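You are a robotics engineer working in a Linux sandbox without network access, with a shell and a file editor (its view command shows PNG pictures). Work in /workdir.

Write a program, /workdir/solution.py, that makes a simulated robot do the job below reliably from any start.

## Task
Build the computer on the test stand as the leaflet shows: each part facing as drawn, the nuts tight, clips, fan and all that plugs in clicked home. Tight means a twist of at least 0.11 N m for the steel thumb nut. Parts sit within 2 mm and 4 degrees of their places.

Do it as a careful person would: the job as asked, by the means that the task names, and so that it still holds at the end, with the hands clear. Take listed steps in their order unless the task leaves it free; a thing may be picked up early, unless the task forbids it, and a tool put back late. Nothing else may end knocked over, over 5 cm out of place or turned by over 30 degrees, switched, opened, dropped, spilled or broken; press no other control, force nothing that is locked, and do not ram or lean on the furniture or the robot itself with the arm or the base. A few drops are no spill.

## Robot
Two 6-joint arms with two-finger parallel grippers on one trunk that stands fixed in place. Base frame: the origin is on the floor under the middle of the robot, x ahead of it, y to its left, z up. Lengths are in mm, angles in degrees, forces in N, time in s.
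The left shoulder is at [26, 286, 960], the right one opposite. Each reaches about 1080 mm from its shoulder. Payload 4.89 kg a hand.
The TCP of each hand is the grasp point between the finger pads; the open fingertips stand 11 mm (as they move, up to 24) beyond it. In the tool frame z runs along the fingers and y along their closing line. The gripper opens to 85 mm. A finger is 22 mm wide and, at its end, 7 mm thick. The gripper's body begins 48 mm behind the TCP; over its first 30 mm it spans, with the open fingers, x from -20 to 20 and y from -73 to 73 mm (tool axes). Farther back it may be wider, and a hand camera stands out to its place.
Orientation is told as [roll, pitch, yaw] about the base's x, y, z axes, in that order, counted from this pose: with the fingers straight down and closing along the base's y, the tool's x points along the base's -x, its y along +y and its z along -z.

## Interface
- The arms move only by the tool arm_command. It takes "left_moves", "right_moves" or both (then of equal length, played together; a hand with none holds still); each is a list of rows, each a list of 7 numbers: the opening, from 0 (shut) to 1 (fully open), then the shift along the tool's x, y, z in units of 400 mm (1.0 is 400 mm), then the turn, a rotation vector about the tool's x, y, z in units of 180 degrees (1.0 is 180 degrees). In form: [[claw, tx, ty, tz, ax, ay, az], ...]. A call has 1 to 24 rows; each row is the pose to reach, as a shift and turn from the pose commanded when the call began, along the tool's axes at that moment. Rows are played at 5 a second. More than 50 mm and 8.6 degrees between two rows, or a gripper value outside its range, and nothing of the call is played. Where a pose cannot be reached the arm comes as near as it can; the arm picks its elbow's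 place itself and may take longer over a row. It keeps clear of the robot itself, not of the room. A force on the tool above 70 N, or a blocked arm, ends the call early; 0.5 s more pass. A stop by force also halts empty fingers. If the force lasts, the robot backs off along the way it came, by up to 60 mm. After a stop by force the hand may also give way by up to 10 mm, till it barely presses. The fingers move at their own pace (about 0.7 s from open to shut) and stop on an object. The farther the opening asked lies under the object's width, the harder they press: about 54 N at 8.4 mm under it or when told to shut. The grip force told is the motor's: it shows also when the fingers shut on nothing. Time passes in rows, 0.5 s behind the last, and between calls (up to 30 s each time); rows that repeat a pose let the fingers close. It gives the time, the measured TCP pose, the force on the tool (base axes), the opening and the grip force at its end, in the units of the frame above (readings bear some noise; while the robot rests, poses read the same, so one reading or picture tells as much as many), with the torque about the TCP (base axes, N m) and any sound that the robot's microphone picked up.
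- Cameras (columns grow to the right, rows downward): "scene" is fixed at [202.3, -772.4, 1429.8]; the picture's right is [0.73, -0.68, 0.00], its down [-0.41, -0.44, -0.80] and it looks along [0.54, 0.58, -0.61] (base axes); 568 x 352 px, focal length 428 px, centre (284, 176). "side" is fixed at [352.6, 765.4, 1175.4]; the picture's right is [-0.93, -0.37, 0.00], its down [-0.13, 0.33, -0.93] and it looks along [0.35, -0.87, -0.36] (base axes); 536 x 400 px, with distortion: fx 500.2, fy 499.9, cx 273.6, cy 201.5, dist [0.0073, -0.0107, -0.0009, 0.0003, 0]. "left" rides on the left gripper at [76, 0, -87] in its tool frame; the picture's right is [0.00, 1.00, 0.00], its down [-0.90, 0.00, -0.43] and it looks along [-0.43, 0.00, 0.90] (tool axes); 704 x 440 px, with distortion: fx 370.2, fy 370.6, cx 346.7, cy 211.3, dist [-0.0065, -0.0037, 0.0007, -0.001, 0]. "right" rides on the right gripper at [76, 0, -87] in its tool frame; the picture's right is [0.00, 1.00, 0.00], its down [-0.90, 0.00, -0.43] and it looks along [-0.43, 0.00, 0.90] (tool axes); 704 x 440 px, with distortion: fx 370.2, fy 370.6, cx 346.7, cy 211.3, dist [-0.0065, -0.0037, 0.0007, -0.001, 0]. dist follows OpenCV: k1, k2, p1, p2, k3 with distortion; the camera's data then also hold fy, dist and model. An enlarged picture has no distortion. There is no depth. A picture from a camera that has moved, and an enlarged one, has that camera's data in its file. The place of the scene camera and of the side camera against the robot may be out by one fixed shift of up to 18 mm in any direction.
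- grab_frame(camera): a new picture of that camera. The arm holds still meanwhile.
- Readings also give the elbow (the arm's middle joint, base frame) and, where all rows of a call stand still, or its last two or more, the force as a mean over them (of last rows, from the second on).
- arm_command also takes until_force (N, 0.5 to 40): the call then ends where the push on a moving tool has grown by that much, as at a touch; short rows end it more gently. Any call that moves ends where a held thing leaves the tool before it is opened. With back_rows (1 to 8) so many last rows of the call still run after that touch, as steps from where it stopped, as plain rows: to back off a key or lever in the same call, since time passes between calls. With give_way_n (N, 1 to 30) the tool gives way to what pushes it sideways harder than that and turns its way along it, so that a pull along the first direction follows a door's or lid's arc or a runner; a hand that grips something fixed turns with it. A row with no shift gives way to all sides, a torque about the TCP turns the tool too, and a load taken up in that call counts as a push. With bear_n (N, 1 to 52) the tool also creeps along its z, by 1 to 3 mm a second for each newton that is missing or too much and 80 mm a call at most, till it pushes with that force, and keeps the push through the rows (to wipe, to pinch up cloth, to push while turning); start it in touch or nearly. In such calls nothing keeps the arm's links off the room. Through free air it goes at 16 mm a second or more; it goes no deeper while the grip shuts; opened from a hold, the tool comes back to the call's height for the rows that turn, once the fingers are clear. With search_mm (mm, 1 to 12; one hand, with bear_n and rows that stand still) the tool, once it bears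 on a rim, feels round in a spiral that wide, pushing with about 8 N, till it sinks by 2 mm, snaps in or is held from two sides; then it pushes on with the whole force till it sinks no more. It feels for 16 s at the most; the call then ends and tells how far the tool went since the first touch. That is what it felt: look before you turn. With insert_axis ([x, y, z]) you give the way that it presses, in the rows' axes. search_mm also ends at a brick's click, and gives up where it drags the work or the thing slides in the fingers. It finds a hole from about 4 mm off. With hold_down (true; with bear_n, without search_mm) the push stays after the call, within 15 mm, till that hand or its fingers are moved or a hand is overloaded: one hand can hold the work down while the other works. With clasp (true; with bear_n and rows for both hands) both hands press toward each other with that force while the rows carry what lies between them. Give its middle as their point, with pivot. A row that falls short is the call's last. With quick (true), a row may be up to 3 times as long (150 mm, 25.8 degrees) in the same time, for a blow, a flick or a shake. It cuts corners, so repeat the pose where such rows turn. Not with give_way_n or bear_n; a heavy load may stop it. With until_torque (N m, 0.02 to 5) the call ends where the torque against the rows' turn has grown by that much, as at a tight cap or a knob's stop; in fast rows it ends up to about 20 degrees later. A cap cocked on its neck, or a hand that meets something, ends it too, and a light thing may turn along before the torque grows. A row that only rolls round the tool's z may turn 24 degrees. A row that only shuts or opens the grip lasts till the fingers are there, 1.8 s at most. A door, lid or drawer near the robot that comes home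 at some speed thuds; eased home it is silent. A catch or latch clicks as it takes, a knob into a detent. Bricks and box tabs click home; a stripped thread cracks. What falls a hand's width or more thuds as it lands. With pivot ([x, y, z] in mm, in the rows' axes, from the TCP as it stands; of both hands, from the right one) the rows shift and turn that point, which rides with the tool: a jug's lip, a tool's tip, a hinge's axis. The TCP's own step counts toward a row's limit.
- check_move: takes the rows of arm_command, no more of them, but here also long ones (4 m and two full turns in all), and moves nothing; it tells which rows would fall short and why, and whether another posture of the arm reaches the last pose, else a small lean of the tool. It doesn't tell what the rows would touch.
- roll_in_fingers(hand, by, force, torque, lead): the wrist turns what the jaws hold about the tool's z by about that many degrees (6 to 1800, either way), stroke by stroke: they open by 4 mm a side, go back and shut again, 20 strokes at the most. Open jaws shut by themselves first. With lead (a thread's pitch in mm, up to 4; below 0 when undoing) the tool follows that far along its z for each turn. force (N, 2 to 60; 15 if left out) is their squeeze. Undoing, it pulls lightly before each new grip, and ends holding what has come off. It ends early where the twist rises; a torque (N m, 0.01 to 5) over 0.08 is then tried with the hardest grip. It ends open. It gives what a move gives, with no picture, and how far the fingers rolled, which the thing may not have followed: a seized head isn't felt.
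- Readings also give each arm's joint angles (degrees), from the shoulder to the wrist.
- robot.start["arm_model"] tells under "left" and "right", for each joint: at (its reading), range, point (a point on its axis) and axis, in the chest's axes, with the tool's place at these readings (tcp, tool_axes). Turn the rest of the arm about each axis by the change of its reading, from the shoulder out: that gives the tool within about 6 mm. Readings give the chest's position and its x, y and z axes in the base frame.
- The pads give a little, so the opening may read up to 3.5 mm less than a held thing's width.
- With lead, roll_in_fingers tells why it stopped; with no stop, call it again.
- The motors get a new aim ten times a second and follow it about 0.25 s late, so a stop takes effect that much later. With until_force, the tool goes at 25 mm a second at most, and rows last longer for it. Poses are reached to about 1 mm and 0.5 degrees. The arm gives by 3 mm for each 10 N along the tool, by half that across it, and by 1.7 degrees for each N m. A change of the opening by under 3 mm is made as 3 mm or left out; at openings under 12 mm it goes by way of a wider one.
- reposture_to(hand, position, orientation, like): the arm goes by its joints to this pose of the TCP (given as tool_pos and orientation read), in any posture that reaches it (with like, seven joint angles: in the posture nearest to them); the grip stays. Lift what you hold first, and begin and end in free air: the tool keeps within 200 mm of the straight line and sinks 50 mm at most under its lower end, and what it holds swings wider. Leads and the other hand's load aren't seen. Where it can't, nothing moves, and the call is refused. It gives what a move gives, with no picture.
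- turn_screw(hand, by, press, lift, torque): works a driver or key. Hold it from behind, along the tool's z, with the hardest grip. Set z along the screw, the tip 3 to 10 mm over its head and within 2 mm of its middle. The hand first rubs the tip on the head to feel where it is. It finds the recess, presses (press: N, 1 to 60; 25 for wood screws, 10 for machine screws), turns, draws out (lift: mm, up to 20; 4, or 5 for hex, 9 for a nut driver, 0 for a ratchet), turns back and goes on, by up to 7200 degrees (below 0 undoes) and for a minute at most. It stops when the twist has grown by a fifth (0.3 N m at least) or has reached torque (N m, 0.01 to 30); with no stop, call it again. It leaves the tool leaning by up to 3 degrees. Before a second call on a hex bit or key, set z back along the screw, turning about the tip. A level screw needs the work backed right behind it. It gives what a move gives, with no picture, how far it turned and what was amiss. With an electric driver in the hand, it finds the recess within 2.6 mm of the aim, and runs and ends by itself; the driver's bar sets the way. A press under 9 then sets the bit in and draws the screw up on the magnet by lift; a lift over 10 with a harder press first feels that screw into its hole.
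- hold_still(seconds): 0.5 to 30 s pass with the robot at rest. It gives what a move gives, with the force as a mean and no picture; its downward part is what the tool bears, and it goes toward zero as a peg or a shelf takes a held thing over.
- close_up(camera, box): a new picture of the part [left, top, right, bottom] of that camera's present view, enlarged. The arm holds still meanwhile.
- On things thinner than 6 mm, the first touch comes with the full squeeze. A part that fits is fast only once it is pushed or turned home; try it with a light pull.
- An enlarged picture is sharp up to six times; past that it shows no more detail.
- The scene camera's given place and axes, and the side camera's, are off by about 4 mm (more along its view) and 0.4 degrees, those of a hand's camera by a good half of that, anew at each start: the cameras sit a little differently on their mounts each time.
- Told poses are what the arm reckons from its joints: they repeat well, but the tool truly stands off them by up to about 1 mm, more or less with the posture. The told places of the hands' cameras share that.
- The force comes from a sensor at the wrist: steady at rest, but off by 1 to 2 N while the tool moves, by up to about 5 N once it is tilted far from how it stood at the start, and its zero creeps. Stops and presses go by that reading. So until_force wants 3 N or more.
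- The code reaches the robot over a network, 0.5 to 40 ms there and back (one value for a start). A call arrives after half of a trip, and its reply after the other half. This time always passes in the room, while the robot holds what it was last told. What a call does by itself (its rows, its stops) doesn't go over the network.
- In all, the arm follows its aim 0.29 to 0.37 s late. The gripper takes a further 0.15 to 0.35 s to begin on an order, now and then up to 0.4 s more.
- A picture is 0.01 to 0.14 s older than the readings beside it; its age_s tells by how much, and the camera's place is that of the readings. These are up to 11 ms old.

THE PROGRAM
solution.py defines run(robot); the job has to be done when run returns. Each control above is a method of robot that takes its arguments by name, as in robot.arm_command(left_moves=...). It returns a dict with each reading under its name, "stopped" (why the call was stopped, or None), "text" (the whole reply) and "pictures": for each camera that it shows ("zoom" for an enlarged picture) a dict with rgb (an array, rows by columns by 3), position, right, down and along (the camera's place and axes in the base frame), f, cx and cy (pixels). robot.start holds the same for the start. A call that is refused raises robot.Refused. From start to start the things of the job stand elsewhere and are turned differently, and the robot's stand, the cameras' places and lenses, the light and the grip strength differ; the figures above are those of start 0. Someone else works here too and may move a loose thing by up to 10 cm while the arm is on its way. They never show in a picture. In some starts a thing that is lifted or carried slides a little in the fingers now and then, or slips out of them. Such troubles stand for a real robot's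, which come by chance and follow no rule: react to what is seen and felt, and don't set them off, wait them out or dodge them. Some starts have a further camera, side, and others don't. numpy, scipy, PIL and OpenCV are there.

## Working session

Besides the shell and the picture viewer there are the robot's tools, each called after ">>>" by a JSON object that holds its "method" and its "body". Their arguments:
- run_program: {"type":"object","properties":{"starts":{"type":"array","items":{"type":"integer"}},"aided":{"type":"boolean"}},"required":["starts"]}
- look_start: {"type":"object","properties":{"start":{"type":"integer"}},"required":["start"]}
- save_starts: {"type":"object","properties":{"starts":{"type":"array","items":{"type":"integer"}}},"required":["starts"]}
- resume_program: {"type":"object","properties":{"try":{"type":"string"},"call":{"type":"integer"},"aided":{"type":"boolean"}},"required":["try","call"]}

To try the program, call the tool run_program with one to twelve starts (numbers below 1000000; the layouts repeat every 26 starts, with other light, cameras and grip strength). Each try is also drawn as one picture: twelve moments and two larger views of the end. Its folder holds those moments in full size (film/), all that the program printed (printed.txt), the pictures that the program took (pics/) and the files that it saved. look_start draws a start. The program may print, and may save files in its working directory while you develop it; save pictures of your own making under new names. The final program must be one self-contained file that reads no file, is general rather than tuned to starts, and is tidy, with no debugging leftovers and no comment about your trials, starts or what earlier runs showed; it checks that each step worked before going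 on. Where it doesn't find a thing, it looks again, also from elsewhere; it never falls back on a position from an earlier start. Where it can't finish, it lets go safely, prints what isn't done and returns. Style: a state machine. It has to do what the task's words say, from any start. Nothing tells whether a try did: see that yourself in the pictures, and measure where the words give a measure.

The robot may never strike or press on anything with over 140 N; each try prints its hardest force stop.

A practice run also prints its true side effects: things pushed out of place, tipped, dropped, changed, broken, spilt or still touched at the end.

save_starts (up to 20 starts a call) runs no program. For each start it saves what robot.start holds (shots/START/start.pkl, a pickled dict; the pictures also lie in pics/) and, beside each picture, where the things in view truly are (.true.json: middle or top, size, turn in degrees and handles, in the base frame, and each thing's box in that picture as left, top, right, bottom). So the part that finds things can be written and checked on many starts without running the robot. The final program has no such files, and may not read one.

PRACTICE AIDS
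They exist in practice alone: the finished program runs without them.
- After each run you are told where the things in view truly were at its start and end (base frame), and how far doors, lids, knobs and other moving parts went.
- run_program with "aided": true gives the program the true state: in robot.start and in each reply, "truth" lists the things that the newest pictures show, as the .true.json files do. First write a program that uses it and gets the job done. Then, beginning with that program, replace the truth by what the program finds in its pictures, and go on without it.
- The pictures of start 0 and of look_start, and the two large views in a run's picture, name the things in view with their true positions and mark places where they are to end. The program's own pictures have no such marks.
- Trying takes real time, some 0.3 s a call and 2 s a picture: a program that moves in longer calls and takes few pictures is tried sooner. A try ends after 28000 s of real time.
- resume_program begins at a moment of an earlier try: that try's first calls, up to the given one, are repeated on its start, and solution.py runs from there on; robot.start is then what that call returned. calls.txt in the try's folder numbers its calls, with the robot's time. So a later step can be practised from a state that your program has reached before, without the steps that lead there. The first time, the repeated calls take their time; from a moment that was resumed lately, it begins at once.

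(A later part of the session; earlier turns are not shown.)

```bash
cd /workdir; cat src/p_job.py; cat src/j_arm.py
```

```text
# ----------------------------------------------------------------------------
# The job, as a state machine.
# ----------------------------------------------------------------------------

MOST_SETBACKS = 24
MOST_INSERTIONS = 4

# Ever wider searches of the whole bench: the views' tilt and turn, and the shift of their places.
SEARCHES = [(22, 60, 50), (22, -60, -50), (38, 0, 75)]


class State(enum.Enum):
    CALIBRATE = enum.auto()
    SURVEY = enum.auto()
    CHOOSE = enum.auto()
    SEARCH = enum.auto()
    LOCATE = enum.auto()
    NUDGE = enum.auto()
    PICK = enum.auto()
    CARRY = enum.auto()
    PASS_OVER = enum.auto()
    PUT_DOWN = enum.auto()
    INSERT = enum.auto()
    PRESS = enum.auto()
    TIGHTEN = enum.auto()
    CHECK = enum.auto()
    RECOVER = enum.auto()
    FINISH = enum.auto()
    DONE = enum.auto()


class Job:
    """Goes through the leaflet's steps.  Each state is the method of its name and gives the next state."""

    def __init__(self, robot):
        self.robot = robot
        self.arms = [Arm(robot, "left"), Arm(robot, "right")]
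        self.crew = self.scene = None
        self.step = 0
        self.thing = self.way = self.hint = None
        self.aside = self.clicked = False
        self.setbacks = self.searches = self.insertions = self.presses = 0

    def run(self, state=State.CALIBRATE):
        while state is not State.DONE:
            try:
                state = getattr(self, state.name.lower())()
            except (Trouble, self.robot.Refused) as trouble:
                print(f"{state.name.lower()}: {trouble}")
                self.setbacks += 1
                state = State.DONE if state is State.FINISH else State.FINISH if self.setbacks > MOST_SETBACKS else State.RECOVER

    @property
    def kind(self):
        return STEPS[self.step][0]

    @property
    def base(self):
        """What the present step's part goes onto."""
        return self.scene.stand if self.kind is BOARD else self.scene.of_kind(BOARD)[0]

    @property
    def seat(self):
        return self.base.pose @ STEPS[self.step][1]

    def _found_again(self, thing):
        """Whether a close look confirms a thing; the longer the search, the less is asked.  A doubtful thing gets two grasps."""
        spent = thing.score < SURE and len(thing.failed_grasps) >= 2
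        return not spent and self.crew.locate(thing, CRISP - 0.06 * self.searches)

    def _lose(self, thing, place):
        """Forget a thing that is not where it was thought to be, and look for it round a place."""
        self.scene.things.remove(thing)
        if thing.score < SURE:
            self.scene.false_sightings.append((thing.kind, thing.centre))
        self.thing, self.hint = None, place
        return State.SEARCH

    def _unseat(self):
        """Take the part that failed in its seat for a loose thing again."""
        self.thing.seat, self.thing.exact, self.presses = None, False, 0
        raise Trouble(f"the {self.kind.name} is not in its seat")

    def calibrate(self):
        stand = look_for_stand(self.arms, vec(-40, -5, 30) + 12 * (self.setbacks % 3 - 1) * bool(self.setbacks))
        if stand is None:
            raise Trouble("the test stand is not in sight")
        self.scene = Scene(stand)
        crew = Crew(self.arms, self.scene)
        crew.calibrate_cameras()
        self.crew = crew
        return State.SURVEY

    def survey(self):
        middle = self.scene.stand.pose[:3, 3] + 10 * EZ
        sights = self.crew.survey(0, 0, 0) + self.crew.sweep([middle], 30, 0, 255)
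        self.scene.discover(sights, [BOARD] + FIXTURES + PARTS[1:])
        self.scene.discover(sights, PARTS, True)
        self.scene.find_pedestal(sights)
        return State.CHOOSE

    def choose(self):
        """Pick the thing to deal with: all parts have to be known, and the seat free, before the mainboard covers the stand."""
        if self.step == len(STEPS) or self.setbacks > MOST_SETBACKS:
            return State.FINISH
        loose = [thing for thing in self.scene.things if thing.loose]
        wanted = PARTS if self.kind is BOARD and self.searches < 2 else [self.kind]
        parts = [thing for thing in loose if thing.kind is self.kind]
        doubtful = [thing for thing in loose if thing.score < SURE and not thing.exact and thing.kind in wanted]
        if doubtful:
            self.thing = doubtful[0]
            return State.CHOOSE if self._found_again(self.thing) else self._lose(self.thing, self.thing.centre)
        if not parts or (wanted is PARTS and any(self.scene.missing(kind) for kind in PARTS)):
            return State.SEARCH
        part = min(parts, key=lambda thing: length(thing.centre - self.seat[:3, 3])
                   + 200 * (len(thing.failed_grasps) + thing.stuck + (thing.score < SURE)))
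        low, high = self.kind.shape.low - 14, self.kind.shape.high + 14
        floor = self.base.pose[2, 3] - self.seat[2, 3]
        room = Boxes.at([((low[0], high[0]), (low[1], high[1]), (floor + 1, high[2] + 40))], self.seat)
        self.thing = (self.scene.loose_in(room, part) + [part])[0]
        self.aside = self.thing is not part
        return State.LOCATE

    def search(self):
        """Look for missing things: round the last hint, else over the whole bench from ever new sides."""
        if self.hint is not None:
            place, self.hint = self.hint * (1, 1, 0) + (self.scene.level + 6) * EZ, None
            sights = self.crew.sweep([place], 18, 70, 290) + self.crew.sweep([place], 18, -70, 290)
        elif self.searches < len(SEARCHES):
            sights = self.crew.survey(*SEARCHES[self.searches])
            self.searches += 1
            self.scene.false_sightings.clear()
        else:
            print(f"no {self.kind.name} was found")
            return State.FINISH
        self.scene.discover(sights, FIXTURES + PARTS, True)
        return State.CHOOSE

    def locate(self):
        """Find the chosen thing exactly, and a way to take it up; what lies on it or too near goes aside first."""
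        thing, planner = self.thing, self.crew.planner
        if not self._found_again(thing):
            self.setbacks += thing.score >= SURE
            return self._lose(thing, thing.centre)
        cover = self.scene.lying_on(thing)
        if not cover:
            self.way = None if self.aside else planner.way_to_turn(thing) or planner.way_to_seat(thing, self.seat)
            self.way = self.way or planner.way_aside(thing)
            if self.way:
                return State.PICK if self.way.grasp else State.NUDGE
            thing.stuck = True
        self.setbacks += 1
        self.thing, self.aside = cover or self.scene.nearest_loose(thing), True
        if not self.thing or self.setbacks > MOST_SETBACKS:
            raise Trouble(f"no hand gets at the {thing.kind.name}")
        return State.LOCATE

    def nudge(self):
        self.setbacks += 1
        self.crew.nudge(self.way, self.thing)
        self.scene.unstick()
        return State.CHOOSE

    def pick(self):
        self.crew.pick(self.way)
        self.insertions = 0
        return State.CARRY

    def carry(self):
        """Decide where the held thing goes: into its seat, to the other hand, or down on the bench."""
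        arm, planner = self.crew.holder, self.crew.planner
        if self.aside or self.insertions >= MOST_INSERTIONS:
            self.way = planner.way_down(arm, arm.grasp, self.thing.pose, None if self.aside else self.seat)
        else:
            self.way = planner.way_on(arm, self.seat)
        if not self.way:
            raise Trouble(f"there is no free spot for the {self.thing.kind.name}")
        return State.INSERT if self.way.seats else State.PUT_DOWN if self.way.arm is arm else State.PASS_OVER

    def pass_over(self):
        self.insertions += 1
        self.crew.pass_over(self.way)
        self.insertions -= 1
        return State.CARRY

    def put_down(self):
        self.crew.put_down(self.way)
        self.setbacks += not self.aside
        self.scene.unstick()
        return State.CHOOSE

    def insert(self):
        self.insertions += 1
        self.hint = self.thing.centre if self.kind is BOARD else None
        self.clicked = self.crew.insert(self.way, self.base)
        self.thing.pose = self.thing.seat = self.seat
        return State.TIGHTEN if self.kind is NUT else State.CHECK

    def press(self):
        self.presses += 1
        self.clicked = self.crew.press(self.thing, self.base)
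        self.way = None
        return State.CHECK

    def tighten(self):
        self.presses += 1
        self.way = self.crew.tighten(self.thing, self.base)
        self.clicked = True
        return State.CHECK

    def check(self):
        """See that the part sits in its seat, from where the hand is and, in doubt, from two sides."""
        needs_click = (self.kind.clicks or self.kind is NUT) and not self.clicked
        for arm in (self.way.arm, None) if self.way else (None,):
            sideways, height, turn = self.crew.seat_error(self.thing, self.base, arm)
            home = sideways < 1.6 and height < (2.5 if self.clicked and self.kind.clicks else 1.2) and turn < 3
            if home:
                break
        if home and (not needs_click or (self.presses >= 2 and height < 0.5 and self.kind is not NUT)):
            print(f"{self.kind.name} fitted")
            self.step += 1
            self.thing = None
            self.setbacks = self.searches = self.presses = 0
            self.scene.unstick()
            return State.CHOOSE if self.hint is None else State.SEARCH
        if sideways < 2.5 and turn < 10 and height < self.kind.entry and self.presses < (6 if self.kind is NUT else 3):
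            return State.TIGHTEN if self.kind is NUT else State.PRESS
        return self._unseat()

    def recover(self):
        """Get the hands clear and find out what they hold."""
        if not self.crew:
            return State.CALIBRATE
        for arm in sorted(self.arms, key=lambda arm: bool(arm.grasp)):
            arm.aim = arm.pose
            if arm.grasp:
                arm.draw_back(EZ, 10 + arm.grasp.thing.kind.entry)
            elif arm.asked < FULL_OPENING:
                arm.let_go(min(max(arm.asked, arm.opening + 6), FULL_OPENING))
        arm = self.crew.holder
        if arm and self.crew.still_holds(arm):
            return State.CARRY
        if arm:
            place, arm.grasp = apply(arm.held_pose, self.thing.kind.shape.centre), None
            return self._lose(self.thing, place)
        if self.thing and self.thing.seat is not None:
            self.way, self.clicked = None, self.clicked and self.kind is not NUT
            return State.CHECK
        return State.CHOOSE if len(self.scene.things) > 2 else State.SURVEY

    def finish(self):
        """Lay down what is still held, take the hands clear and tell what is not done."""
        if self.step < len(STEPS):
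            print("not done: " + ", ".join(kind.name for kind, _ in STEPS[self.step:]))
        arm = self.crew and self.crew.holder
        if arm:
            self.crew.lay_off(arm)
        for arm in self.arms if self.crew else ():
            self.crew.park(arm)
        return State.DONE


def run(robot):
    Job(robot).run()


# ----------------------------------------------------------------------------
# One arm with its hand and camera.
# ----------------------------------------------------------------------------

FULL_OPENING = 85.0
JOINT_MARGIN = 3.0
ROWS_A_CALL = 24
APPROACH = 40.0


class Trouble(Exception):
    """A step did not work; the state machine looks again and tries anew."""


def camera_pose(picture):
    axes = np.column_stack([picture["right"], picture["down"], picture["along"]])
    return pose(picture["position"], Rotation.from_matrix(axes).as_matrix())


class Grasp:
    """How a hand holds a thing: the thing's pose in the tool's frame, and the width between the pads."""

    def __init__(self, thing, hold, width, exact=True):
        self.thing, self.hold, self.width, self.exact = thing, hold, width, exact


class Arm:
    """Keeps the commanded pose (aim), the last readings, the camera's calibration and the hand's grasp."""

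    def __init__(self, robot, name):
        start = robot.start
        self.robot, self.name = robot, name
        self.kinematics = Kinematics(start["arm_model"][name], pose(start["chest position"], np.array(start["chest axes"]).T))
        self._read(start)
        self.aim, self.asked = self.pose, min(self.opening, FULL_OPENING)
        picture = start["pictures"][name]
        self.told_mount = self.mount = inverse(self.pose) @ camera_pose(picture)
        self.focal, self.centre = picture["f"], vec(picture["cx"], picture["cy"])
        self.size = vec(*picture["rgb"].shape[1::-1])
        self.gain = np.ones(3, np.float32)
        self.grasp = None
        self.snaps = 0

    def _read(self, reply):
        angles = Rotation.from_euler("xyz", reply[self.name + "_orientation"], degrees=True)
        self.pose = pose(reply[self.name + "_tool_pos"], angles.as_matrix() @ FINGERS_DOWN)
        self.force = vec(*reply[self.name + "_ft_force"])
        self.opening = reply[self.name + "_opening"]

    @property
    def posture(self):
        return self.kinematics.solve(self.aim)

    @property
    def held_pose(self):
        return self.pose @ self.grasp.hold

    def reaches(self, tools):
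        return self.kinematics.ease(tools) >= JOINT_MARGIN

    def boxes(self, postures, opening, grasp=None):
        """Boxes round arm, hand and what a grasp holds, tagged by posture."""
        postures = np.reshape(postures, (-1, 6))
        tools = self.kinematics.forward(postures)
        groups = [link_boxes(self.kinematics, postures), Boxes.at(finger_spans(opening) + body_spans(opening), tools)]
        return Boxes.joined(groups + ([Boxes.at(grasp.thing.kind.shape.hull, tools @ grasp.hold)] if grasp else []))

    def fingers(self):
        """The fingers as they stand, as bodies that may hide things."""
        return [(pad_shape(self.opening), self.pose), (finger_shape(self.opening), self.pose)]

    def hand(self):
        """The same with knuckles and palm, as the other camera sees them."""
        return self.fingers() + [(Shape([box(*spans, FINGER_GREY) for spans in body_spans(self.opening)[:3]]), self.pose)]

    def play(self, poses, openings=None, **options):
        """Go through poses, one a row, with one opening for all or one for each.  Gives the reason of a stop."""
        openings = np.clip(np.broadcast_to(self.asked if openings is None else openings, len(poses)), 0, FULL_OPENING)
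        for first in range(0, len(poses), ROWS_A_CALL):
            piece = slice(first, first + ROWS_A_CALL)
            steps = inverse(self.aim) @ np.array(poses[piece])
            turns = Rotation.from_matrix(steps[:, :3, :3]).as_rotvec(degrees=True)
            rows = np.column_stack([openings[piece] / FULL_OPENING, steps[:, :3, 3] / 400, turns / 180])
            reply = self.robot.arm_command(**{self.name + "_moves": rows.tolist()}, **options)
            self._read(reply)
            self.asked = float(openings[piece][-1])
            self.snaps += "snap" in reply["text"] or "click" in reply["text"]
            if reply["stopped"]:
                self.aim = self._aim_at_stop(reply["stopped"], [self.aim, *poses[piece]])
                return reply["stopped"]
            last = poses[piece][-1]
            self.aim = pose(last[:3, 3], rot_from_vector(rot_vector(last)))
        return None

    def _aim_at_stop(self, reason, poses):
        """The commanded pose after a stop: the measured one, or as far along the row's line as the tool got."""
        row = re.search(r"row (\d+).*row's line", reason)
        for end in range(int(row[1]) if row else 0, 0, -1):
            way = poses[end][:3, 3] - poses[end - 1][:3, 3]
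            if length(way) > 0.1:
                aim = shifted(poses[end], unit(way) * ((self.pose[:3, 3] - poses[end][:3, 3]) @ unit(way)))
                return aim if max(distance(aim, self.pose)) < 1 else self.pose
        return self.pose

    def follow(self, poses, openings=None):
        """Go through poses where nothing should stop the arm."""
        stop = self.play(poses, openings)
        if stop:
            raise Trouble(f"the {self.name} arm was stopped: {stop}")

    def arrive(self, poses, openings=None):
        """Go through poses in free air and come to rest at the last."""
        openings = np.broadcast_to(self.asked if openings is None else openings, len(poses))
        self.follow(list(poses) + [poses[-1]] * 2, np.r_[openings, openings[-1], openings[-1]])
        shift, turn = distance(self.pose, self.aim)
        if shift > 0.75 or turn > 0.45:
            self.aim = self.pose
        if shift > 16 or turn > 6:
            raise Trouble(f"the {self.name} arm fell short")

    def go(self, goal, step=15.0, opening=None):
        """Go straight to a pose."""
        self.arrive(line_of_poses(self.aim, goal, step, 6), opening)

    def settle(self, goal):
        """Go straight to a pose, as exactly as the arm's steps allow."""
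        for _ in range(3):
            self.go(goal, 10)
            if self.aim is not self.pose:
                return
        if max(distance(self.pose, goal)) > 4:
            raise Trouble(f"the {self.name} arm does not settle")

    def feel(self, goal, force, step=4.0):
        """Go straight toward a pose until the push has grown by a force.  Tells whether it touched."""
        return self.play(line_of_poses(self.aim, goal, step, 2) + [goal], until_force=force) is not None

    def set_opening(self, opening):
        self.follow([self.aim] * 4, opening)

    def grips(self, width, exact=True):
        """Whether the fingers stand as they would on a thing of that width; one that lay askew may have turned."""
        return (width if exact else 0.7 * width) - 5 < self.opening < width + 2.5

    def let_go(self, opening):
        """Open the fingers and draw them back."""
        if self.grasp:
            thing = self.grasp.thing
            thing.pose, thing.held, thing.exact, self.grasp = self.held_pose, False, False, None
        self.set_opening(opening)
        self.draw_back(-self.aim[:3, 2], APPROACH)

    def draw_back(self, way, most):
        """Go along a direction by up to so many mm, as far as the arm reaches."""
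        steps = shifted(self.aim, way * np.arange(1.0, most + 1)[:, None])
        reached = np.logical_and.accumulate(self.kinematics.ease(steps) > 1)
        if reached.any():
            goal = steps[reached][-1]
            first = blend(self.aim, goal, 0.1)
            self.follow([first] + line_of_poses(first, goal, 8, 6) + [goal] * 2)

    def bearing(self, tool, point, force):
        """The aim with which the arm, giving at wrist and shoulder, stays at a pose while it bears on a point with a force."""
        along, shoulder = tool[:3, 2], self.kinematics.base
        at_wrist, at_shoulder = (np.cross(point - pivot, force) / 1000 for pivot in (tool[:3, 3], shoulder))
        aim = pose(tool[:3, 3] + 0.145 * (force + along * (force @ along)), rot_from_vector(1.7 * at_wrist) @ tool[:3, :3])
        return turned(aim, unit(at_shoulder), 0.023 * length(at_shoulder), shoulder)

    def look(self, point=None, half=None):
        """An undistorted picture: the whole view, or enlarged to about half (mm) above and below a point."""
        low, extent = vec(0, 0), self.size
        if half is not None:
            local = apply(inverse(self.pose @ self.mount), point)
            depth = max(local[2], 30.0)
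            extent = self.size * float(np.clip(2 * self.focal * half / depth / self.size[1], 1 / 6, 1))
            low = np.clip(self.centre + self.focal * local[:2] / depth - extent / 2, 0, self.size - extent)
        corners = [int(round(v)) for v in (*low, *(low + extent))]
        picture = self.robot.close_up(camera=self.name, box=corners)["pictures"]["zoom"]
        self.pose = camera_pose(picture) @ inverse(self.told_mount)
        view = View(picture["rgb"], picture["f"], (picture["cx"], picture["cy"]), self.pose @ self.mount, self.gain)
        view.tool, view.blockers = self.pose, self.fingers()
        return view
```

```bash
cd /workdir; cat src/g_kinds.py; cat tools/lg; cat /tmp/r.py
```

```text
# ----------------------------------------------------------------------------
# Kinds of things: how they lie, how they can be held, and where they go.
# ----------------------------------------------------------------------------

ROUND = 12
BITES = np.array([2.2, 3.2, 4.5, 5.8, 7.2, 8.6, 10.5, 13.0, 16.0, 20.0, 25.0])
SIDE_STEPS = np.array([-34.0, -26, -19, -13, -8, -5, -2.5, 0, 2.5, 5, 8, 13, 19, 26, 34])


class Grasps:
    """Tool poses in a part's frame, each with the width held, a cost and the number of its group of likes.

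    Exact grasps lay the pads flat on two faces, so that the part keeps its pose as they shut.
    """

    def __init__(self, tools, widths, costs, groups, exact=True):
        self.tools, self.widths, self.costs, self.groups, self.exact = tools, widths, costs, groups, exact

    @staticmethod
    def single(tool, width):
        return Grasps(tool[None], vec(width), vec(0), np.zeros(1, int))

    @staticmethod
    def either_way(rows, exact=True):
        """From rows of (tool, width, cost, what makes it like others), with the hand either way round."""
        groups = {}
        rows = [(tool @ spin, width, cost, groups.setdefault((like, flip), len(groups)))
                for tool, width, cost, like in rows for flip, spin in enumerate(pose(rotation=yaws(2)))]
        return Grasps(*map(np.array, zip(*rows)), exact) if rows else None


def rough_grasps(shape, placed):
    """Pinches across a thing as it lies, with level pads that may stand askew to its sides; or None."""
    points, middle = apply(placed, shape.wire), apply(placed, shape.centre)
    low, high = points[:, 2].min(), points[:, 2].max()
    sides = [heading(axis) for axis in placed[:3, :3].T if abs(axis[2]) < 0.8]
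    shifts = [shift for shift in (0, 5, -5, 11, -11, 18, -18, 28, -28, 40, -40) if abs(shift) < 0.8 * shape.radius]
    rows = []
    for side, skew, lean in itertools.product(sides, (0, 8, -8, 16, -16, 24, -24), range(-50, 51, 10)):
        axes = rot(EZ, side + skew + 90) @ rot(EY, lean) @ FINGERS_DOWN
        for shift, height in itertools.product(shifts, {low + 1.2, max(low + 1.2, high - 7), max(low + 1.2, high - 14)}):
            tips = middle * (1, 1, 0) + shift * direction(side + skew + 90) + EZ * (height + 11 * abs(axes[2, 0]))
            local = (points - tips) @ axes
            maybe, surely = (local[(np.abs(local[:, 0]) < half) & (local[:, 2] < depth)] for half, depth in ((12, 0.5), (9, -2)))
            if len(surely) < 8:
                continue
            ends = surely[:, 1].min(), surely[:, 1].max()
            contacts = np.array([surely[np.abs(surely[:, 1] - end) < 0.8].mean(0) for end in ends])
            width, doubt = np.ptp(maybe[:, 1]), np.ptp(maybe[:, 1]) - np.ptp(ends)
            slant = length((contacts[1] - contacts[0]) * (1, 0, 1)) / max(np.ptp(ends), 1)
            lever = length((tips + axes @ contacts.mean(0) - middle)[:2])
            if 8 < width < 78 and doubt < 5 and slant < 0.45:
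                tool = pose(tips + axes @ (0, maybe[:, 1].min() + width / 2, -fingertip_reach(width)), axes)
                cost = 8 + abs(skew) / 6 + doubt + 6 * slant + lever / 8 + 8 / -contacts[:, 2].max()
                rows.append((inverse(placed) @ tool, 2.0 * math.ceil(width / 2), cost, (side, skew, lean)))
    return Grasps.either_way(rows, exact=False)


def nudges(shape, placed):
    """Shut fingertips behind a thing that lies over the origin, ready to push it along x."""
    points = apply(placed, shape.wire)
    rear, height = points[np.abs(points[:, 1]) < 17, 0].min(), points[:, 2].max()
    rows = []
    for tilt, azimuth, roll in itertools.product((0, 12, 24, 34, 44), range(0, 360, 30), range(0, 180, 30)):
        axes = rot(direction(azimuth), tilt) @ rot(EZ, roll) @ FINGERS_DOWN
        (x_ahead, y_ahead, z_ahead), (x_aside, _, _), (x_up, y_up, z_up) = axes
        overhang = height * max(z_ahead / z_up, 0)
        tips = vec(rear - 2.5 - 11 * abs(x_ahead) - 12 * abs(y_ahead) - overhang, 6 * x_aside * np.clip(3 * x_up, -1, 1),
                   0.5 + 11 * abs(x_up) + 9 * abs(y_up))
        if tilt or not azimuth:
            cost = 8 * (1 - abs(y_ahead)) + 12 * abs(x_up) + overhang / 2
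            rows.append((pose(tips - axes[:, 2] * fingertip_reach(0), axes), 0.0, cost, len(rows)))
    return Grasps.either_way(rows, exact=False)


class Grip:
    """Two opposite faces of a part: a box, and the axis along which the fingers close on it.

    spare is a span along z that the fingers leave free for the other hand.
    """

    def __init__(self, axis, xs, ys, zs, cost=0.0, spare=None):
        self.index, self.spans, self.cost = "xyz".index(axis), np.array([xs, ys, zs], float), cost
        self.spare = [(square(40), square(40), spare)] if spare else []
        self.width = float(np.ptp(self.spans[self.index]))

    def _face_points(self):
        marks = [np.linspace(low, high, 1 if k == self.index else max(2, int((high - low) / 1.5) + 1))
                 for k, (low, high) in enumerate(self.spans)]
        points = np.array(list(itertools.product(*marks)))
        points[:, self.index] = self.spans[self.index].mean()
        return points

    def placements(self, shape, heavy):
        """Ways to lay the pads on the faces, as rows of Grasps without the group's number."""
        closing, middle, points = np.eye(3)[self.index], self.spans.mean(1), self._face_points()
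        for angle in range(0, 360, 10):
            axes = frame_zy(rot(closing, angle) @ np.roll(closing, 1), closing)
            across, _, along = ((points - middle) @ axes).T
            for side in SIDE_STEPS:
                under = np.abs(across - side) < 9.5
                if not under.any():
                    continue
                tips = along[under].min() + BITES
                touch = under & (along < tips[:, None] - 0.3)
                share = touch / touch.sum(1, keepdims=True)
                contacts = share @ points
                spread = np.sqrt(np.maximum(share @ length(points) ** 2 - length(contacts) ** 2, 0.1))
                lever = length((contacts - shape.centre) * (1 - closing))
                costs = (self.cost + 12 / BITES + 10 / spread + ((share @ across - side) / 5) ** 2
                         + lever / (8 if heavy else 25) + 0.1 * np.maximum(tips - along[under].max() - 7, 0))
                for k in np.flatnonzero((costs < 14) & (tips < along[under].max() + 12)):
                    place = middle + axes @ (side, 0, tips[k] - fingertip_reach(self.width))
                    yield pose(place, axes), costs[k], (angle, round(side / 9))

    def room(self, shape, tools):
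        """Whether the hand at each tool pose touches the part nowhere but on the two faces."""
        spans = finger_spans(self.width + 5, self.width + 0.7) + body_spans(self.width + 0.7)[:3]
        return Boxes.at(spans, tools).gaps(Boxes.at(list(shape.hull) + self.spare, np.eye(4)), 0.1) > 0


class Kind:
    """What is known of a kind of thing.

    turns is its symmetry about z; ups are the sides that usually lie up, and other_ups those that may after a fall;
    cell is the grain, in mm, at which it is searched; faint makes up for edges that hardly show;
    entry is how deep it goes into its seat, and drop how far short of that the fingers may let it go.
    """

    def __init__(self, name, shape, grips=(), count=1, turns=1, ups=(EZ,), other_ups=(), cell=2, faint=1.0,
                 entry=6.0, clicks=True, drop=0.0):
        self.name, self.shape, self.grips, self.count, self.turns = name, shape, grips, count, turns
        self.ups, self.other_ups, self.cell, self.faint = ups, other_ups, cell, faint
        self.entry, self.clicks, self.drop = entry, clicks, drop
        self.symmetries = pose(rotation=yaws(turns))

    def grasps(self):
        rows = []
        for number, grip in enumerate(self.grips):
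            found = list(grip.placements(self.shape, heavy=self.shape.radius > 100))
            fitting = itertools.compress(found, grip.room(self.shape, np.array([tool for tool, _, _ in found])))
            rows += [(tool, grip.width, cost, (number, like)) for tool, cost, like in fitting]
        return Grasps.either_way(rows)

    def side_up(self, placed):
        """The direction, in its own frame, that is up once the thing has settled from a pose."""
        if self.turns == ROUND and abs(placed[2, 2]) < 0.7:
            return unit(placed[2, :3] * (1, 1, 0))
        return max(self.ups + self.other_ups + (-EZ,) * (self.turns == ROUND), key=lambda side: placed[2, :3] @ side)

    def likelihood(self, placed):
        """Less than 1 for a side up that is rare."""
        if self is NUT:
            return 1.0 if abs(placed[2, 2]) > 0.6 else 0.6
        return 1.0 if self.turns == ROUND or max(placed[2, :3] @ up for up in self.ups) > 0.64 else 0.8

    def equals(self, placed):
        """All poses that mean the same; a round thing is first rolled so that its y axis is level."""
        if self.turns == ROUND and abs(placed[2, 2]) < 0.97:
            placed = pose(placed[:3, 3], frame_zy(placed[:3, 2], np.cross(EZ, placed[:3, 2])))
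        return placed @ self.symmetries


def card_kind(name, shape, plug, thickness_grips):
    ends, top = (shape.low[0], shape.high[0]), shape.high[2] - 0.2
    grips = thickness_grips + [Grip("z", square(plug), square(2), (0, top), 1.5)]
    if ends[1] - ends[0] < 78:
        grips.append(Grip("x", ends, square(2), (6.1, top), 0.5))
    return Kind(name, shape, grips, ups=(EY, EZ), other_ups=(-EY,))


BOARD = Kind("mainboard", board_shape(), [Grip(axis, about(25, 22.1), about(-13, 22), (3, 17.2)) for axis in "xy"],
             cell=4, entry=10.1, clicks=False)
NUT = Kind("thumb nut", nut_shape(), [Grip("y", square(3), square(16), (0, 10)), Grip("z", square(12), square(12), (0, 10), 4)],
           count=4, turns=ROUND, other_ups=(EX,), cell=1, entry=7.7, clicks=False, drop=3.5)
PROCESSOR = Kind("processor", processor_shape(), [Grip("x", square(37.5), square(33), (0, 2.4)),
                                                  Grip("y", square(33), square(37.5), (0, 2.4)),
                                                  Grip("x", square(33.1), square(33), (1.7, 4.6), 3),
                                                  Grip("y", square(33), square(33.1), (1.7, 4.6), 3)],
                 other_ups=(-EZ,), faint=1.7, entry=3.5, clicks=False, drop=1.5)
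STICK = Kind("storage stick", stick_shape(), [Grip("y", square(80), square(22.1), (0, 9.7)),
                                              Grip("x", square(80), square(22.1), (0, 6.9), 4)],
             other_ups=(-EZ, EY, -EY), entry=3.6)
COOLER = Kind("cooler", cooler_shape(), [Grip("y", square(58), square(58.1), (3, 32)),
                                         Grip("x", square(58.1), square(58), (6.7, 32), 0.5)],
              turns=2, other_ups=(-EZ, EY), entry=16.0, clicks=False)
CLIP = Kind("cooler clip", clip_shape(), [Grip("y", square(1), square(13), (0, 33)), Grip("z", square(8), square(8), (0, 34), 3)],
            count=2, turns=ROUND, ups=(EX,), other_ups=(EZ, -EZ), entry=12.9)
FAN = Kind("fan", fan_shape(), [Grip("y", square(50), square(50.1), (0, 15))], turns=4, other_ups=(-EZ, EX), entry=4.1)
MEMORY = Kind("memory module", memory_shape(), [Grip("x", square(6.35), square(133), (5.9, 31)),
                                                Grip("z", square(2), square(133), (0, 31), 3)],
              count=2, other_ups=(EX, -EX), faint=1.5, entry=15.5)
POWER = Kind("power module", power_shape(), [Grip("y", (-4, 2), square(52.2), (6.1, 38)),
                                             Grip("x", (-3.1, 4.95), square(44), (15, 35)),
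                                             Grip("z", (-3.1, -1.1), square(50), (0, 38), 2)],
             ups=(EX,), other_ups=(-EX, EZ))
NETWORK = card_kind("network card", network_shape(), 26, [Grip("y", (-33, 35), square(2), (33.6, 43.5)),
                                                          Grip("y", (-14, 35), (-2.6, 1), (10, 43.5), 1.5)])
GRAPHICS = card_kind("graphics card", graphics_shape(), 80, [Grip("y", (-55, 56), (-5.1, 1), (10, 53.2)),
                                                             Grip("y", (-13, 29), (-12, 1), (10, 51.6))])
DIAGNOSTIC = card_kind("diagnostic card", diagnostic_shape(), 40, [Grip("y", (-33, -1), square(2), (10, 39.5)),
                                                                   Grip("y", (0, 26), (-5, 1), (17.7, 35.4))])
BEEPER = Kind("beeper", beeper_shape(), [Grip("y", square(1), square(12.5), (6.1, 17.4)),
                                         Grip("y", square(1), square(12.5), (6.1, 8.7), -4, spare=(10.5, 18)),
                                         Grip("y", square(1), square(12.5), (12.7, 17.4), -3, spare=(0, 12.7)),
                                         Grip("z", square(4), square(4), (0, 17.4), 3)],
              turns=ROUND, ups=(EX,), other_ups=(EZ, -EZ), cell=1)
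CELL = Kind("coin cell", cell_shape(), [Grip("y", square(16), square(4.4), (11, 29)),
                                        Grip("x", square(20.8), square(4), (16, 23.4), 2)],
            other_ups=(EY, -EY), cell=1, faint=1.2)

STAND = Kind("test stand", stand_shape(), cell=4)
RACK = Kind("rack", rack_shape(), cell=4)
BLOCK = Kind("block", block_shape(), cell=4)
REST = Kind("board rest", rest_shape(), turns=2, cell=4)
PEDESTAL = Kind("pedestal", pedestal_shape(), turns=4)
LEAFLET = Kind("leaflet", leaflet_shape())

FIXTURES = [RACK, BLOCK, REST]
PARTS = [BOARD, GRAPHICS, NETWORK, DIAGNOSTIC, COOLER, FAN, MEMORY, POWER, STICK, PROCESSOR, CLIP, CELL, BEEPER, NUT]
LEAFLET_BY_STAND = pose((-5, 122, 0), rot(EX, 59.6))

# The leaflet's steps, each with its seat: the mainboard's in the stand's frame, all others in the board's.
STEPS = [(kind, pose((*place, height))) for kind, places, height in (
    (BOARD, [(0, 0)], 18 + BOARD_THICKNESS), (NUT, BOARD_HOLES, 0.0), (PROCESSOR, [PROCESSOR_AT], 3.9), (STICK, [STICK_AT], 1.8),
    (COOLER, [PROCESSOR_AT], 8.95), (CLIP, STUDS_AT, 15.05), (FAN, [PROCESSOR_AT], 41.0), (MEMORY, MEMORY_AT, 0.6),
    (POWER, [POWER_AT], 0.6), (NETWORK, [NETWORK_AT], 0.6), (GRAPHICS, [GRAPHICS_AT], 0.6), (DIAGNOSTIC, [DIAGNOSTIC_AT], 0.6),
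    (BEEPER, [BEEPER_AT], 0.6), (CELL, [CELL_AT], 0.8)) for place in places]
#!/bin/bash
awk -v a=$2 -v b=$3 '{n=substr($1,2)+0; if(n>=a&&n<=b)print}' /workdir/runs/$1/log.txt | grep -v "RECOVER\|CARRY\|  settle\|stops so far" | cut -c1-${4:-150}
import pickle,sys
def replies(run):
    f=open(f'/workdir/runs/{run}/replies.pkl','rb')
    while True:
        try: yield pickle.load(f)
        except EOFError: return
if __name__=='__main__':
    run,a,b=sys.argv[1],int(sys.argv[2]),int(sys.argv[3]); h=sys.argv[4]
    for n,name,r in replies(run):
        if a<=n<=b and name!='close_up':
            print(n,r['t'],r[h+'_tool_pos'],r[h+'_orientation'],'F',r[h+'_ft_force'],'T',r[h+'_torque'],r[h+'_opening'],r[h+'_grip_force'],(r['stopped'] or '')[:150])
```

```bash
cd /workdir; cat > tools/sum.sh <<'EOF'
#!/bin/bash
# sum.sh RUN : troubles of each try
for d in runs/$1_start*; do echo "== $d $(grep -c fitted $d/log.txt) fitted"; grep -E ">>|STOP|REFUSED|Error|TXT" $d/log.txt | grep -v -E "fitted|heard: .*snap|stops so far|seek .*STOPPED" | cut -c1-${2:-110} | awk '{k=$0; sub(/^\[[0-9]+\] /,"",k); if(k==p){n++}else{if(n)print "   x" n+1; print; n=0}; p=k} END{if(n)print "   x" n+1}'; done
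EOF
tools/sum.sh 040 120
```

```text
== runs/040_start34 19 fitted
[122] >> pick: the fingers did not shut on the part as planned
[958] >> pass_over: the fingers did not shut on the part as planned
== runs/040_start36 19 fitted
[525] >> insert: the processor has slid in the fingers
[565] >> pick: the fingers did not shut on the part as planned
[587] STOP stopped in row 5 (right hand): the held thing left the tool; the commanded pose is now the measured one
[587] >> insert: the right arm was stopped: stopped in row 5 (right hand): the held thing left the tool; the commanded p
[796] STOP stopped in row 3 (right hand): the force on the tool passed its limit at 95 N (the readings are from after th
[796]      at [1.5 0.1 0.1] [ 0.1  0.2 -0. ] F [-3.6 -1.4  4.3] STOPPED
[1017] STOP stopped in row 1 (right hand): the held thing left the tool; the commanded pose is now the measured one
[1017] >> pass_over: the right arm was stopped: stopped in row 1 (right hand): the held thing left the tool; the command
[1059] >> pick: the coin cell is no longer where it was
== runs/040_start37 19 fitted
[384] STOP stopped in row 7 (left hand): the held thing left the tool; the commanded pose is now the measured one
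[895] >> check: the memory module is not in its seat
[906] STOP stopped in row 5 (right hand): the held thing left the tool; the commanded pose is now the measured one
[906] >> pick: the right arm was stopped: stopped in row 5 (right hand): the held thing left the tool; the commanded pos
[915] >> insert: the memory module is not in the hand as it should be
   x2
[997] >> check: the memory module is not in its seat
[1007] TXT heard: pop
== runs/040_start39 19 fitted
[799] >> insert: the memory module stands 6.3 mm over its seat
[823] >> insert: the memory module stands 9.8 mm over its seat
[906] >> check: the memory module is not in its seat
[916] TXT heard: pop
[939] >> insert: the memory module stands 6.0 mm over its seat
[962] >> insert: the memory module stands 11.0 mm over its seat
[986] >> insert: the memory module stands 7.8 mm over its seat
[1216] >> pick: the coin cell is no longer where it was
== runs/040_start40 19 fitted
[301] >> pick: the fingers did not shut on the part as planned
[433] STOP stopped in row 7 (left hand): the held thing left the tool; the commanded pose is now the measured one
   x2
[565] >> tighten: the nut does not get tight
[636] STOP stopped in row 7 (left hand): the held thing left the tool; the commanded pose is now the measured one
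[638] STOP stopped in row 15 (left hand): the held thing left the tool; the commanded pose is now the measured one
[690] STOP stopped in row 7 (left hand): the held thing left the tool; the commanded pose is now the measured one
[1259] STOP stopped in row 3 (right hand): the force on the tool passed its limit at 93 N (the readings are from after t
[1259]      at [ 0.5 -1.6  0.1] [-0.5  0.2  0.1] F [-2.3 -0.3  4.8] STOPPED
[1295] >> check: the memory module is not in its seat
[1305] TXT heard: pop
[1349] STOP stopped in row 3 (right hand): the force on the tool passed its limit at 106 N (the readings are from after 
[1349]      at [ 0.6 -0.2 -0.4] [-0.2  0.2  0.2] F [-2.3 -0.3  3.8] STOPPED
== runs/040_start41 19 fitted
== runs/040_start43 19 fitted
[575] >> tighten: the nut does not get tight
== runs/040_start44 19 fitted
[416] >> tighten: the nut is not on its stud
[423] >> check: the thumb nut is not in its seat
== runs/040_start45 4 fitted
[496] STOP stopped in row 18 (right hand): the held thing left the tool; the commanded pose is now the measured one
[496] >> insert: the right arm was stopped: stopped in row 18 (right hand): the held thing left the tool; the commanded 
[640] >> locate: no hand gets at the thumb nut
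   x6
[822] >> pick: the fingers did not shut on the part as planned
   x4
[874] >> no thumb nut was found
[874] >> not done: thumb nut, processor, storage stick, cooler, cooler clip, cooler clip, fan, memory module, memory mod
== runs/040_start46 19 fitted
[913] >> pass_over: there is no clear way for the left arm
   x4
[1075] >> pick: the coin cell is no longer where it was
```

```bash
cd /workdir; cat exp/wrap.py; cat tools/ck.py; grep -n "def memory_shape" -A14 src/d_models.py; grep -n "MEMORY_AT" -B1 -A3 src/d_models.py | head -60
```

```text
import pickle,time,re,sys,os,traceback,io,resource,builtins
import warnings; warnings.simplefilter('ignore')
np.set_printoptions(suppress=True,linewidth=200,precision=1)
class D: log=None; n=0; t=0; shots=0; job=None; truth=[]; out='.'; stop_step=99; stop_call=10**9; draw=True
KINDS={k.name:k for k in PARTS+FIXTURES+[STAND,PEDESTAL,LEAFLET]}
def L(*a): builtins.print(f'[{D.n}]',*a,file=D.log or sys.stdout,flush=True)
def print(*a): L('>>',*a)
def eul(T): return np.round(Rotation.from_matrix(T[:3,:3]).as_euler('xyz',degrees=True),1)
def show(T): return f'{np.round(T[:3,3],1)}{eul(T)}'
def loc(T): return show(inverse(D.job.scene.stand.pose)@T)
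class Halt(BaseException): pass
class Rec:
    def __init__(s,robot): s.r=robot; s.start=robot.start; s.Refused=robot.Refused; s.f=open('replies.pkl','wb')
    def __getattr__(s,name):
        f=getattr(s.r,name)
        def call(**k):
            try: rep=f(**k)
            except s.Refused as e: L('REFUSED',name,e); pickle.dump((-1,name,str(e)),s.f); raise
            D.n+=1; D.t=rep.get('t',D.t); D.truth=rep.get('truth',D.truth)
            r=dict(rep,pictures={c:dict(p,rgb=cv2.imencode('.png',p['rgb'],[16,1])[1]) for c,p in rep['pictures'].items()} if name=='close_up' else {})
            pickle.dump((D.n,name,r),s.f); s.f.flush()
            if rep.get('stopped') and not ('until_force' in k or 'until_torque' in k) or rep.get('stopped') and 'asked' not in rep['stopped']: L('STOP',rep['stopped'][:200])
            for l in rep['text'].splitlines():
                if not re.match(r't:|left_|right_|chest|stopped|truth|picture|zoom|(left|right) joints|[\d.]+ times',l): L('TXT',l[:160])
            if 'pictures' in rep and name!='close_up' and rep['pictures']: L('extra pictures',list(rep['pictures']))
            return rep
        return call
def overlay(view,bodies,gamma=0.75):
    im=(255*np.clip((view.rgb*view.gain)[:,:,::-1]/255.,0,1)**gamma).astype(np.uint8)
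    for k,(sh,T) in enumerate(bodies):
        s=EdgeSamples(sh,T,view,0.3,[b for j,b in enumerate(bodies) if j!=k],budget=1000)
        if not s.count: continue
        for p,g in zip(s.pixels,s.agreement(1.5)):
            x,y=int(round(p[0])),int(round(p[1]))
            if 0<=y<im.shape[0] and 0<=x<im.shape[1]: im[y,x]=(0,255,0) if g>0.25 else (0,0,255)
    return im
def shot(tag,views,bodies=()):
    if not D.draw: return
    os.makedirs(D.out+'/o',exist_ok=True); D.shots+=1
    cv2.imwrite(f'{D.out}/o/{D.n:04d}_{D.shots%100:02d}_{tag.replace(" ","_")}.jpg',np.hstack([cv2.resize(overlay(v,list(bodies)),(704,440)) for v in views]),[1,88])
def hook(cls,name,after=None,before=None):
    raw=cls.__dict__[name] if isinstance(cls,type) else cls[name]; static=isinstance(raw,staticmethod); f=raw.__func__ if static else raw
    def g(*a,**k):
        x=before(*a,**k) if before else None
        r=f(*a,**k)
        if after: after(r,x,*a,**k)
        return r
    if isinstance(cls,type): setattr(cls,name,staticmethod(g) if static else g)
    else: cls[name]=g
def wtxt(w): return 'NONE' if w is None else f"{w.arm.name[0]}{w.cost:.0f}/t{angle_between(w.tool[:3,2],-EZ):.0f}"+(f"/w{w.grasp.width:.0f}{'R'*(not w.grasp.exact)} in part {show(inverse(w.grasp.hold))}" if w.grasp else f' shift {w.shift}')
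def true_err(thing):
    c=[t for t in D.truth if thing.kind.name.split()[-1] in t['name'] and 'centre' in t]
    t=min(c,key=lambda t:length(thing.centre-t['centre']),default=None)
    return f"{np.round(thing.centre-t['centre'],1)} tilt {t.get('tilt')}" if c else ''
def a_reloc(r,x,sc,thing,views,*a):
    L('  relocate',thing.kind.name,r,f'{thing.score:.2f}',loc(thing.pose),'moved',np.round(thing.centre-x,1),'err',true_err(thing)); shot('loc_'+thing.kind.name,views,[thing.body])
hook(Scene,"relocate",a_reloc,lambda sc,t,v,*a:t.centre)
def a_disc(r,x,sc,sights,kinds,*a):
    L('  discovered',[(t.kind.name,round(float(t.score),2),np.round(sc.local(t.centre)).astype(int).tolist()) for t in sc.things if t not in x],'missing',[k.name for k in PARTS if sc.missing(k)])
    if len(sights)<4 and sights: shot('search',[s[0] for s in sights],[t.body for t in sc.things if t not in x])
hook(Scene,'discover',a_disc,lambda sc,*a:list(sc.things))
hook(Scene,'fit_leaflet',lambda r,x,sc,v:L('  stand',show(sc.stand.pose),'leaflet',loc(sc.leaflet.pose)))
hook(globals(),'calibrate',lambda r,x,arm,p,s,*a:L('  calib',arm.name,len(s),show(inverse(arm.told_mount)@arm.mount),'stand',show(r),'gain',np.round(arm.gain*100)))
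def a_held(r,x,tool,grasp,views,others):
    L('  held',len(views),f'{r[0]:.2f}','change in tool',np.r_[(inverse(tool)@r[1])[:3,3]-grasp.hold[:3,3]],rot_vector(inverse(tool)@r[1]@inverse(grasp.hold))); shot('held_'+grasp.thing.kind.name,views,[(grasp.thing.kind.shape,r[1])]+list(others))
hook(Crew,'_fit_held',a_held)
hook(Lookout,'register',lambda r,x,c,view,base,point,held=():L('  register',np.round(apply(r,point)-point,1),rot_vector(r)))
hook(Lookout,'observe',lambda r,x,c,arm,*a,**k:r or L('  NO VIEW',arm.name))
def b_bear(p,*a): D.bear=p.goal
def a_bear(r,x,p,*a): D.bear=None; r is None or L('  seek',r)
hook(Push,'bear',a_bear,b_bear); hook(Push,'seek',a_bear,b_bear); D.bear=None
def a_play(r,x,arm,poses,openings=None,**k):
    if D.bear is not None:
        if len(poses)>2: L('    ','seek' if k else 'at',arm.pose[:3,3]-D.bear[:3,3],rot_vector(arm.pose@inverse(D.bear)),'F',arm.force,'STOPPED'*bool(r))
    elif 'until_force' in k: L('  feel',k,bool(r),arm.pose[:3,3]-poses[-1][:3,3],'F',arm.force)
    if 'until_torque' in k: D.strokes=getattr(D,'strokes',0)+1
    if 'until_torque' in k and (r or k['until_torque']>.2): L('  stroke',D.strokes,k,bool(r),'short',round(float(distance(arm.pose,poses[-1])[1])),'op',arm.opening); D.strokes=0
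hook(Arm,'play',a_play)
hook(Arm,'grips',lambda r,x,arm,w,*a:r and w==15 or L('  grips',r,arm.opening,round(w,1)))
hook(Arm,'settle',lambda r,x,arm,g:L('  settle',arm.pose[:3,3]-g[:3,3],rot_vector(arm.pose@inverse(g))))
hook(Arm,'look',lambda r,x,arm,*a:setattr(D,'view',r))
def a_seat(r,x,c,thing,base,arm=None): L('  seat error',np.round(r,1)); shot('seat_'+thing.kind.name,[D.view],[thing.body,base.body])
hook(Crew,'seat_error',a_seat)
def b_close(c,arm,tool,width):
    w=D.job.way; L('  pregrasp',np.round(tool[:3,3]-w.tool[:3,3],1),'open',round(arm.asked,1)); shot('pre_'+w.grasp.thing.kind.name,[D.view],[(w.grasp.thing.kind.shape,tool@w.grasp.hold)])
hook(Crew,'_close_in',None,b_close)
for _n in('way_to_seat','way_aside','way_to_nudge','way_to_turn','way_over','way_to_press'): hook(Planner,_n,lambda r,x,*a,_n=_n,**k:(r or _n!='way_to_turn') and L('  '+_n,wtxt(r),f'{time.process_time()-x:.1f}s'),lambda *a,**k:time.process_time())
hook(Planner,'strokes',lambda r,x,p,arm,nut:L('  strokes',arm.name,round(r[0],1),r[2],'tilt',round(float(angle_between(r[1][:3,2],-EZ)))))
class Pk(pickle.Pickler):
    def persistent_id(s,o):
        if isinstance(o,Kind): return 'K'+o.name
        if o is D.job.robot: return 'R'
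        if isinstance(o,type) and o.__module__==Job.__module__: return 'C'+o.__name__
    def reducer_override(s,o):
        if type(o).__module__==Job.__module__ and not isinstance(o,type) and hasattr(o,'__dict__') and type(o).__name__!='function': return object.__new__,(type(o),),o.__dict__
        return NotImplemented
def loader(f,robot):
    class U(pickle.Unpickler):
        def persistent_load(s,p): return robot if p=='R' else KINDS[p[1:]] if p[0]=='K' else globals()[p[1:]]
    return U(open(f,'rb')).load()
def b_state(name):
    def b(job):
        D.job=job; L(name.upper(),job.thing.kind.name if job.thing else '',f'step {job.step} t={D.t:.0f} cpu={time.process_time():.0f}',wtxt(job.way) if name in('insert','put_down') else '')
        if name in('choose','carry','tighten','locate') and D.out=='.':
            os.makedirs('ck',exist_ok=True); Pk(open(f'ck/{D.n:04d}_{name}.pkl','wb')).dump((job,name,D.n))
        if job.step>=D.stop_step or D.n>=D.stop_call: raise Halt()
    return b
for _s in State:
    if _s is not State.DONE: hook(Job,_s.name.lower(),None,b_state(_s.name.lower()))
def run(robot):
    D.log=open('log.txt','w'); t0=time.time(); cfg={}
    if os.path.exists('/workdir/cfg.py'): exec(open('/workdir/cfg.py').read(),cfg)
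    D.stop_step=cfg.get('stop_step',99); robot=Rec(robot)
    if cfg.get('steps'):
        sig=lambda st:np.r_[st['left_tool_pos'],st['pictures']['scene']['position']]
        lay=cfg.get('layout') if robot.start['t']>0 else min(cfg['steps'],key=lambda k:np.abs(sig(pickle.load(open(f'/workdir/shots/{k}/start.pkl','rb')))-sig(robot.start)).sum())
        if cfg['steps'][lay]: STEPS[:]=[STEPS[k] for k in cfg['steps'][lay]]
        L('layout',lay,[k.name for k,_ in STEPS]); D.lay=lay
    if cfg.get('pre'): exec(open('/workdir/exp/'+cfg['pre']).read(),globals())
    try:
        if cfg.get('resume') and robot.start['t']>0:
            job,name,D.n=loader('/workdir/runs/'+cfg['resume'],robot); D.job=job
            if cfg.get('exp'): exec(open('/workdir/exp/'+cfg['exp']).read(),globals())
            job.run(State[name.upper()])
        else:
            pickle.dump(robot.start,open('start.pkl','wb')); D.job=Job(robot); D.job.run()
    except Halt: pass
    except Exception: L(traceback.format_exc()); builtins.print(traceback.format_exc()[-500:])
    builtins.print(f'step {D.job.step} calls {D.n} t {D.t:.0f} real {time.time()-t0:.0f} cpu {time.process_time():.0f} mem {resource.getrusage(0).ru_maxrss//1024}')
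"""loads the current sources + wrap; ck(run,call) gives the job at the last checkpoint <= call with a replaying robot"""
import glob,re,sys,os,pickle
W='/workdir/'
for f in sorted(glob.glob(W+'src/*.py'))+[W+'exp/wrap.py']: exec(compile(open(f).read(),f,'exec'))
sys.path.insert(0,W+'tools')
from mont import mont
print=builtins.print
def rundir(run): return W+'runs/'+run if '_' in str(run) else sorted(glob.glob(W+f'runs/*_start{run}'))[-1]
class Replay:
    class Refused(Exception): pass
    def __init__(s,d,n):
        s.R=[]; f=open(d+'/replies.pkl','rb')
        try:
            while 1:
                r=pickle.load(f)
                if r[0]>n or (r[0]<0 and s.R): s.R.append(r)
        except (EOFError,pickle.UnpicklingError): pass
        if os.path.exists(d+'/start.pkl'): s.start=pickle.load(open(d+'/start.pkl','rb'))
    def __getattr__(s,name):
        def call(**k):
            if not s.R or s.R[0][1]!=name: L('replay ends at',name); raise Halt()
            n,_,r=s.R.pop(0)
            if n<0: raise s.Refused(r)
            D.n=n; D.truth=r.get('truth',D.truth); D.t=r.get('t',D.t)
            return dict(r,pictures={c:dict(p,rgb=cv2.imdecode(p['rgb'],1)) for c,p in r['pictures'].items()})
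        return call
def ck(run,call=10**6,name=''):
    d=rundir(run); D.out='/tmp'; F=[f for f in sorted(glob.glob(d+f'/ck/*{name}.pkl')) if int(os.path.basename(f)[:4])<=call]
    if not F:
        D.job=Job(Replay(d,0)); D.n=0; return D.job,State.CALIBRATE
    F=sorted(F,key=os.path.getmtime); n=int(os.path.basename(F[-1])[:4]); job,name,D.n=loader(F[-1],Replay(d,n)); D.job=job
    return job,State[name.upper()]
def replay(run,call,until,name=''):
    job,st=ck(run,call,name); D.stop_call=until
    try: job.run(st)
    except Halt: pass
    return job
if sys.argv[0].endswith('ck.py'): replay(sys.argv[1],int(sys.argv[2]),int(sys.argv[3]))
139:def memory_shape():
140-    return Shape([box(square(1.9), square(133.4), (0, 5.9), GOLD),
141-                  box(square(6.35), (-54, 66.7), (5.9, 31), MEMORY_GREEN),
142-                  box(square(6.35), (-66.7, -54), (5.9, 31), WHITE)])
143-
144-
145-def power_shape():
146-    return Shape([box(square(6.7), square(50.1), (0, 6.1), WHITE), box(square(10.6), square(52.2), (6.1, 14.1), WHITE),
147-                  box((-3.1, -1.1), square(52.1), (14.1, 38), CARD_GOLD),
148-                  box(decal(-3.1), square(44.4), (17.7, 34.1), WHITE)]
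149-                 + [cylinder("z", (14.1, 35), (2, y), 5.9, COPPER if y < 0 else BLACK, sides=16)
150-                    for y in (-20, -12, 4, 12, 20)])
151-
152-
153-def card_solids(plug, length, height, colour):
40-STICK_AT = (-40, -2)
41:MEMORY_AT = [(52, 12), (73, 12)]
42-POWER_AT = (100, 5)
43-NETWORK_AT = (-50, -31)
44-GRAPHICS_AT = (-25, -56)
--
81-    solids.append(slab(POWER_AT, (7.8, 50.8), (0, 0.6), BLACK))
82:    for centre in MEMORY_AT:
83-        solids += socket(centre, (2.6, 134), (8.5, 142), (0, 6.4), (1, 1), BLACK)
84-        solids += [wall("x", about(centre[0], 8.5), centre[1] + sign * 67.0, centre[1] + sign * 71, (6.4, 16.1),
85-                        (2.0, 2.0), colour) for sign, colour in ((-1, WHITE), (1, BLACK))]
```

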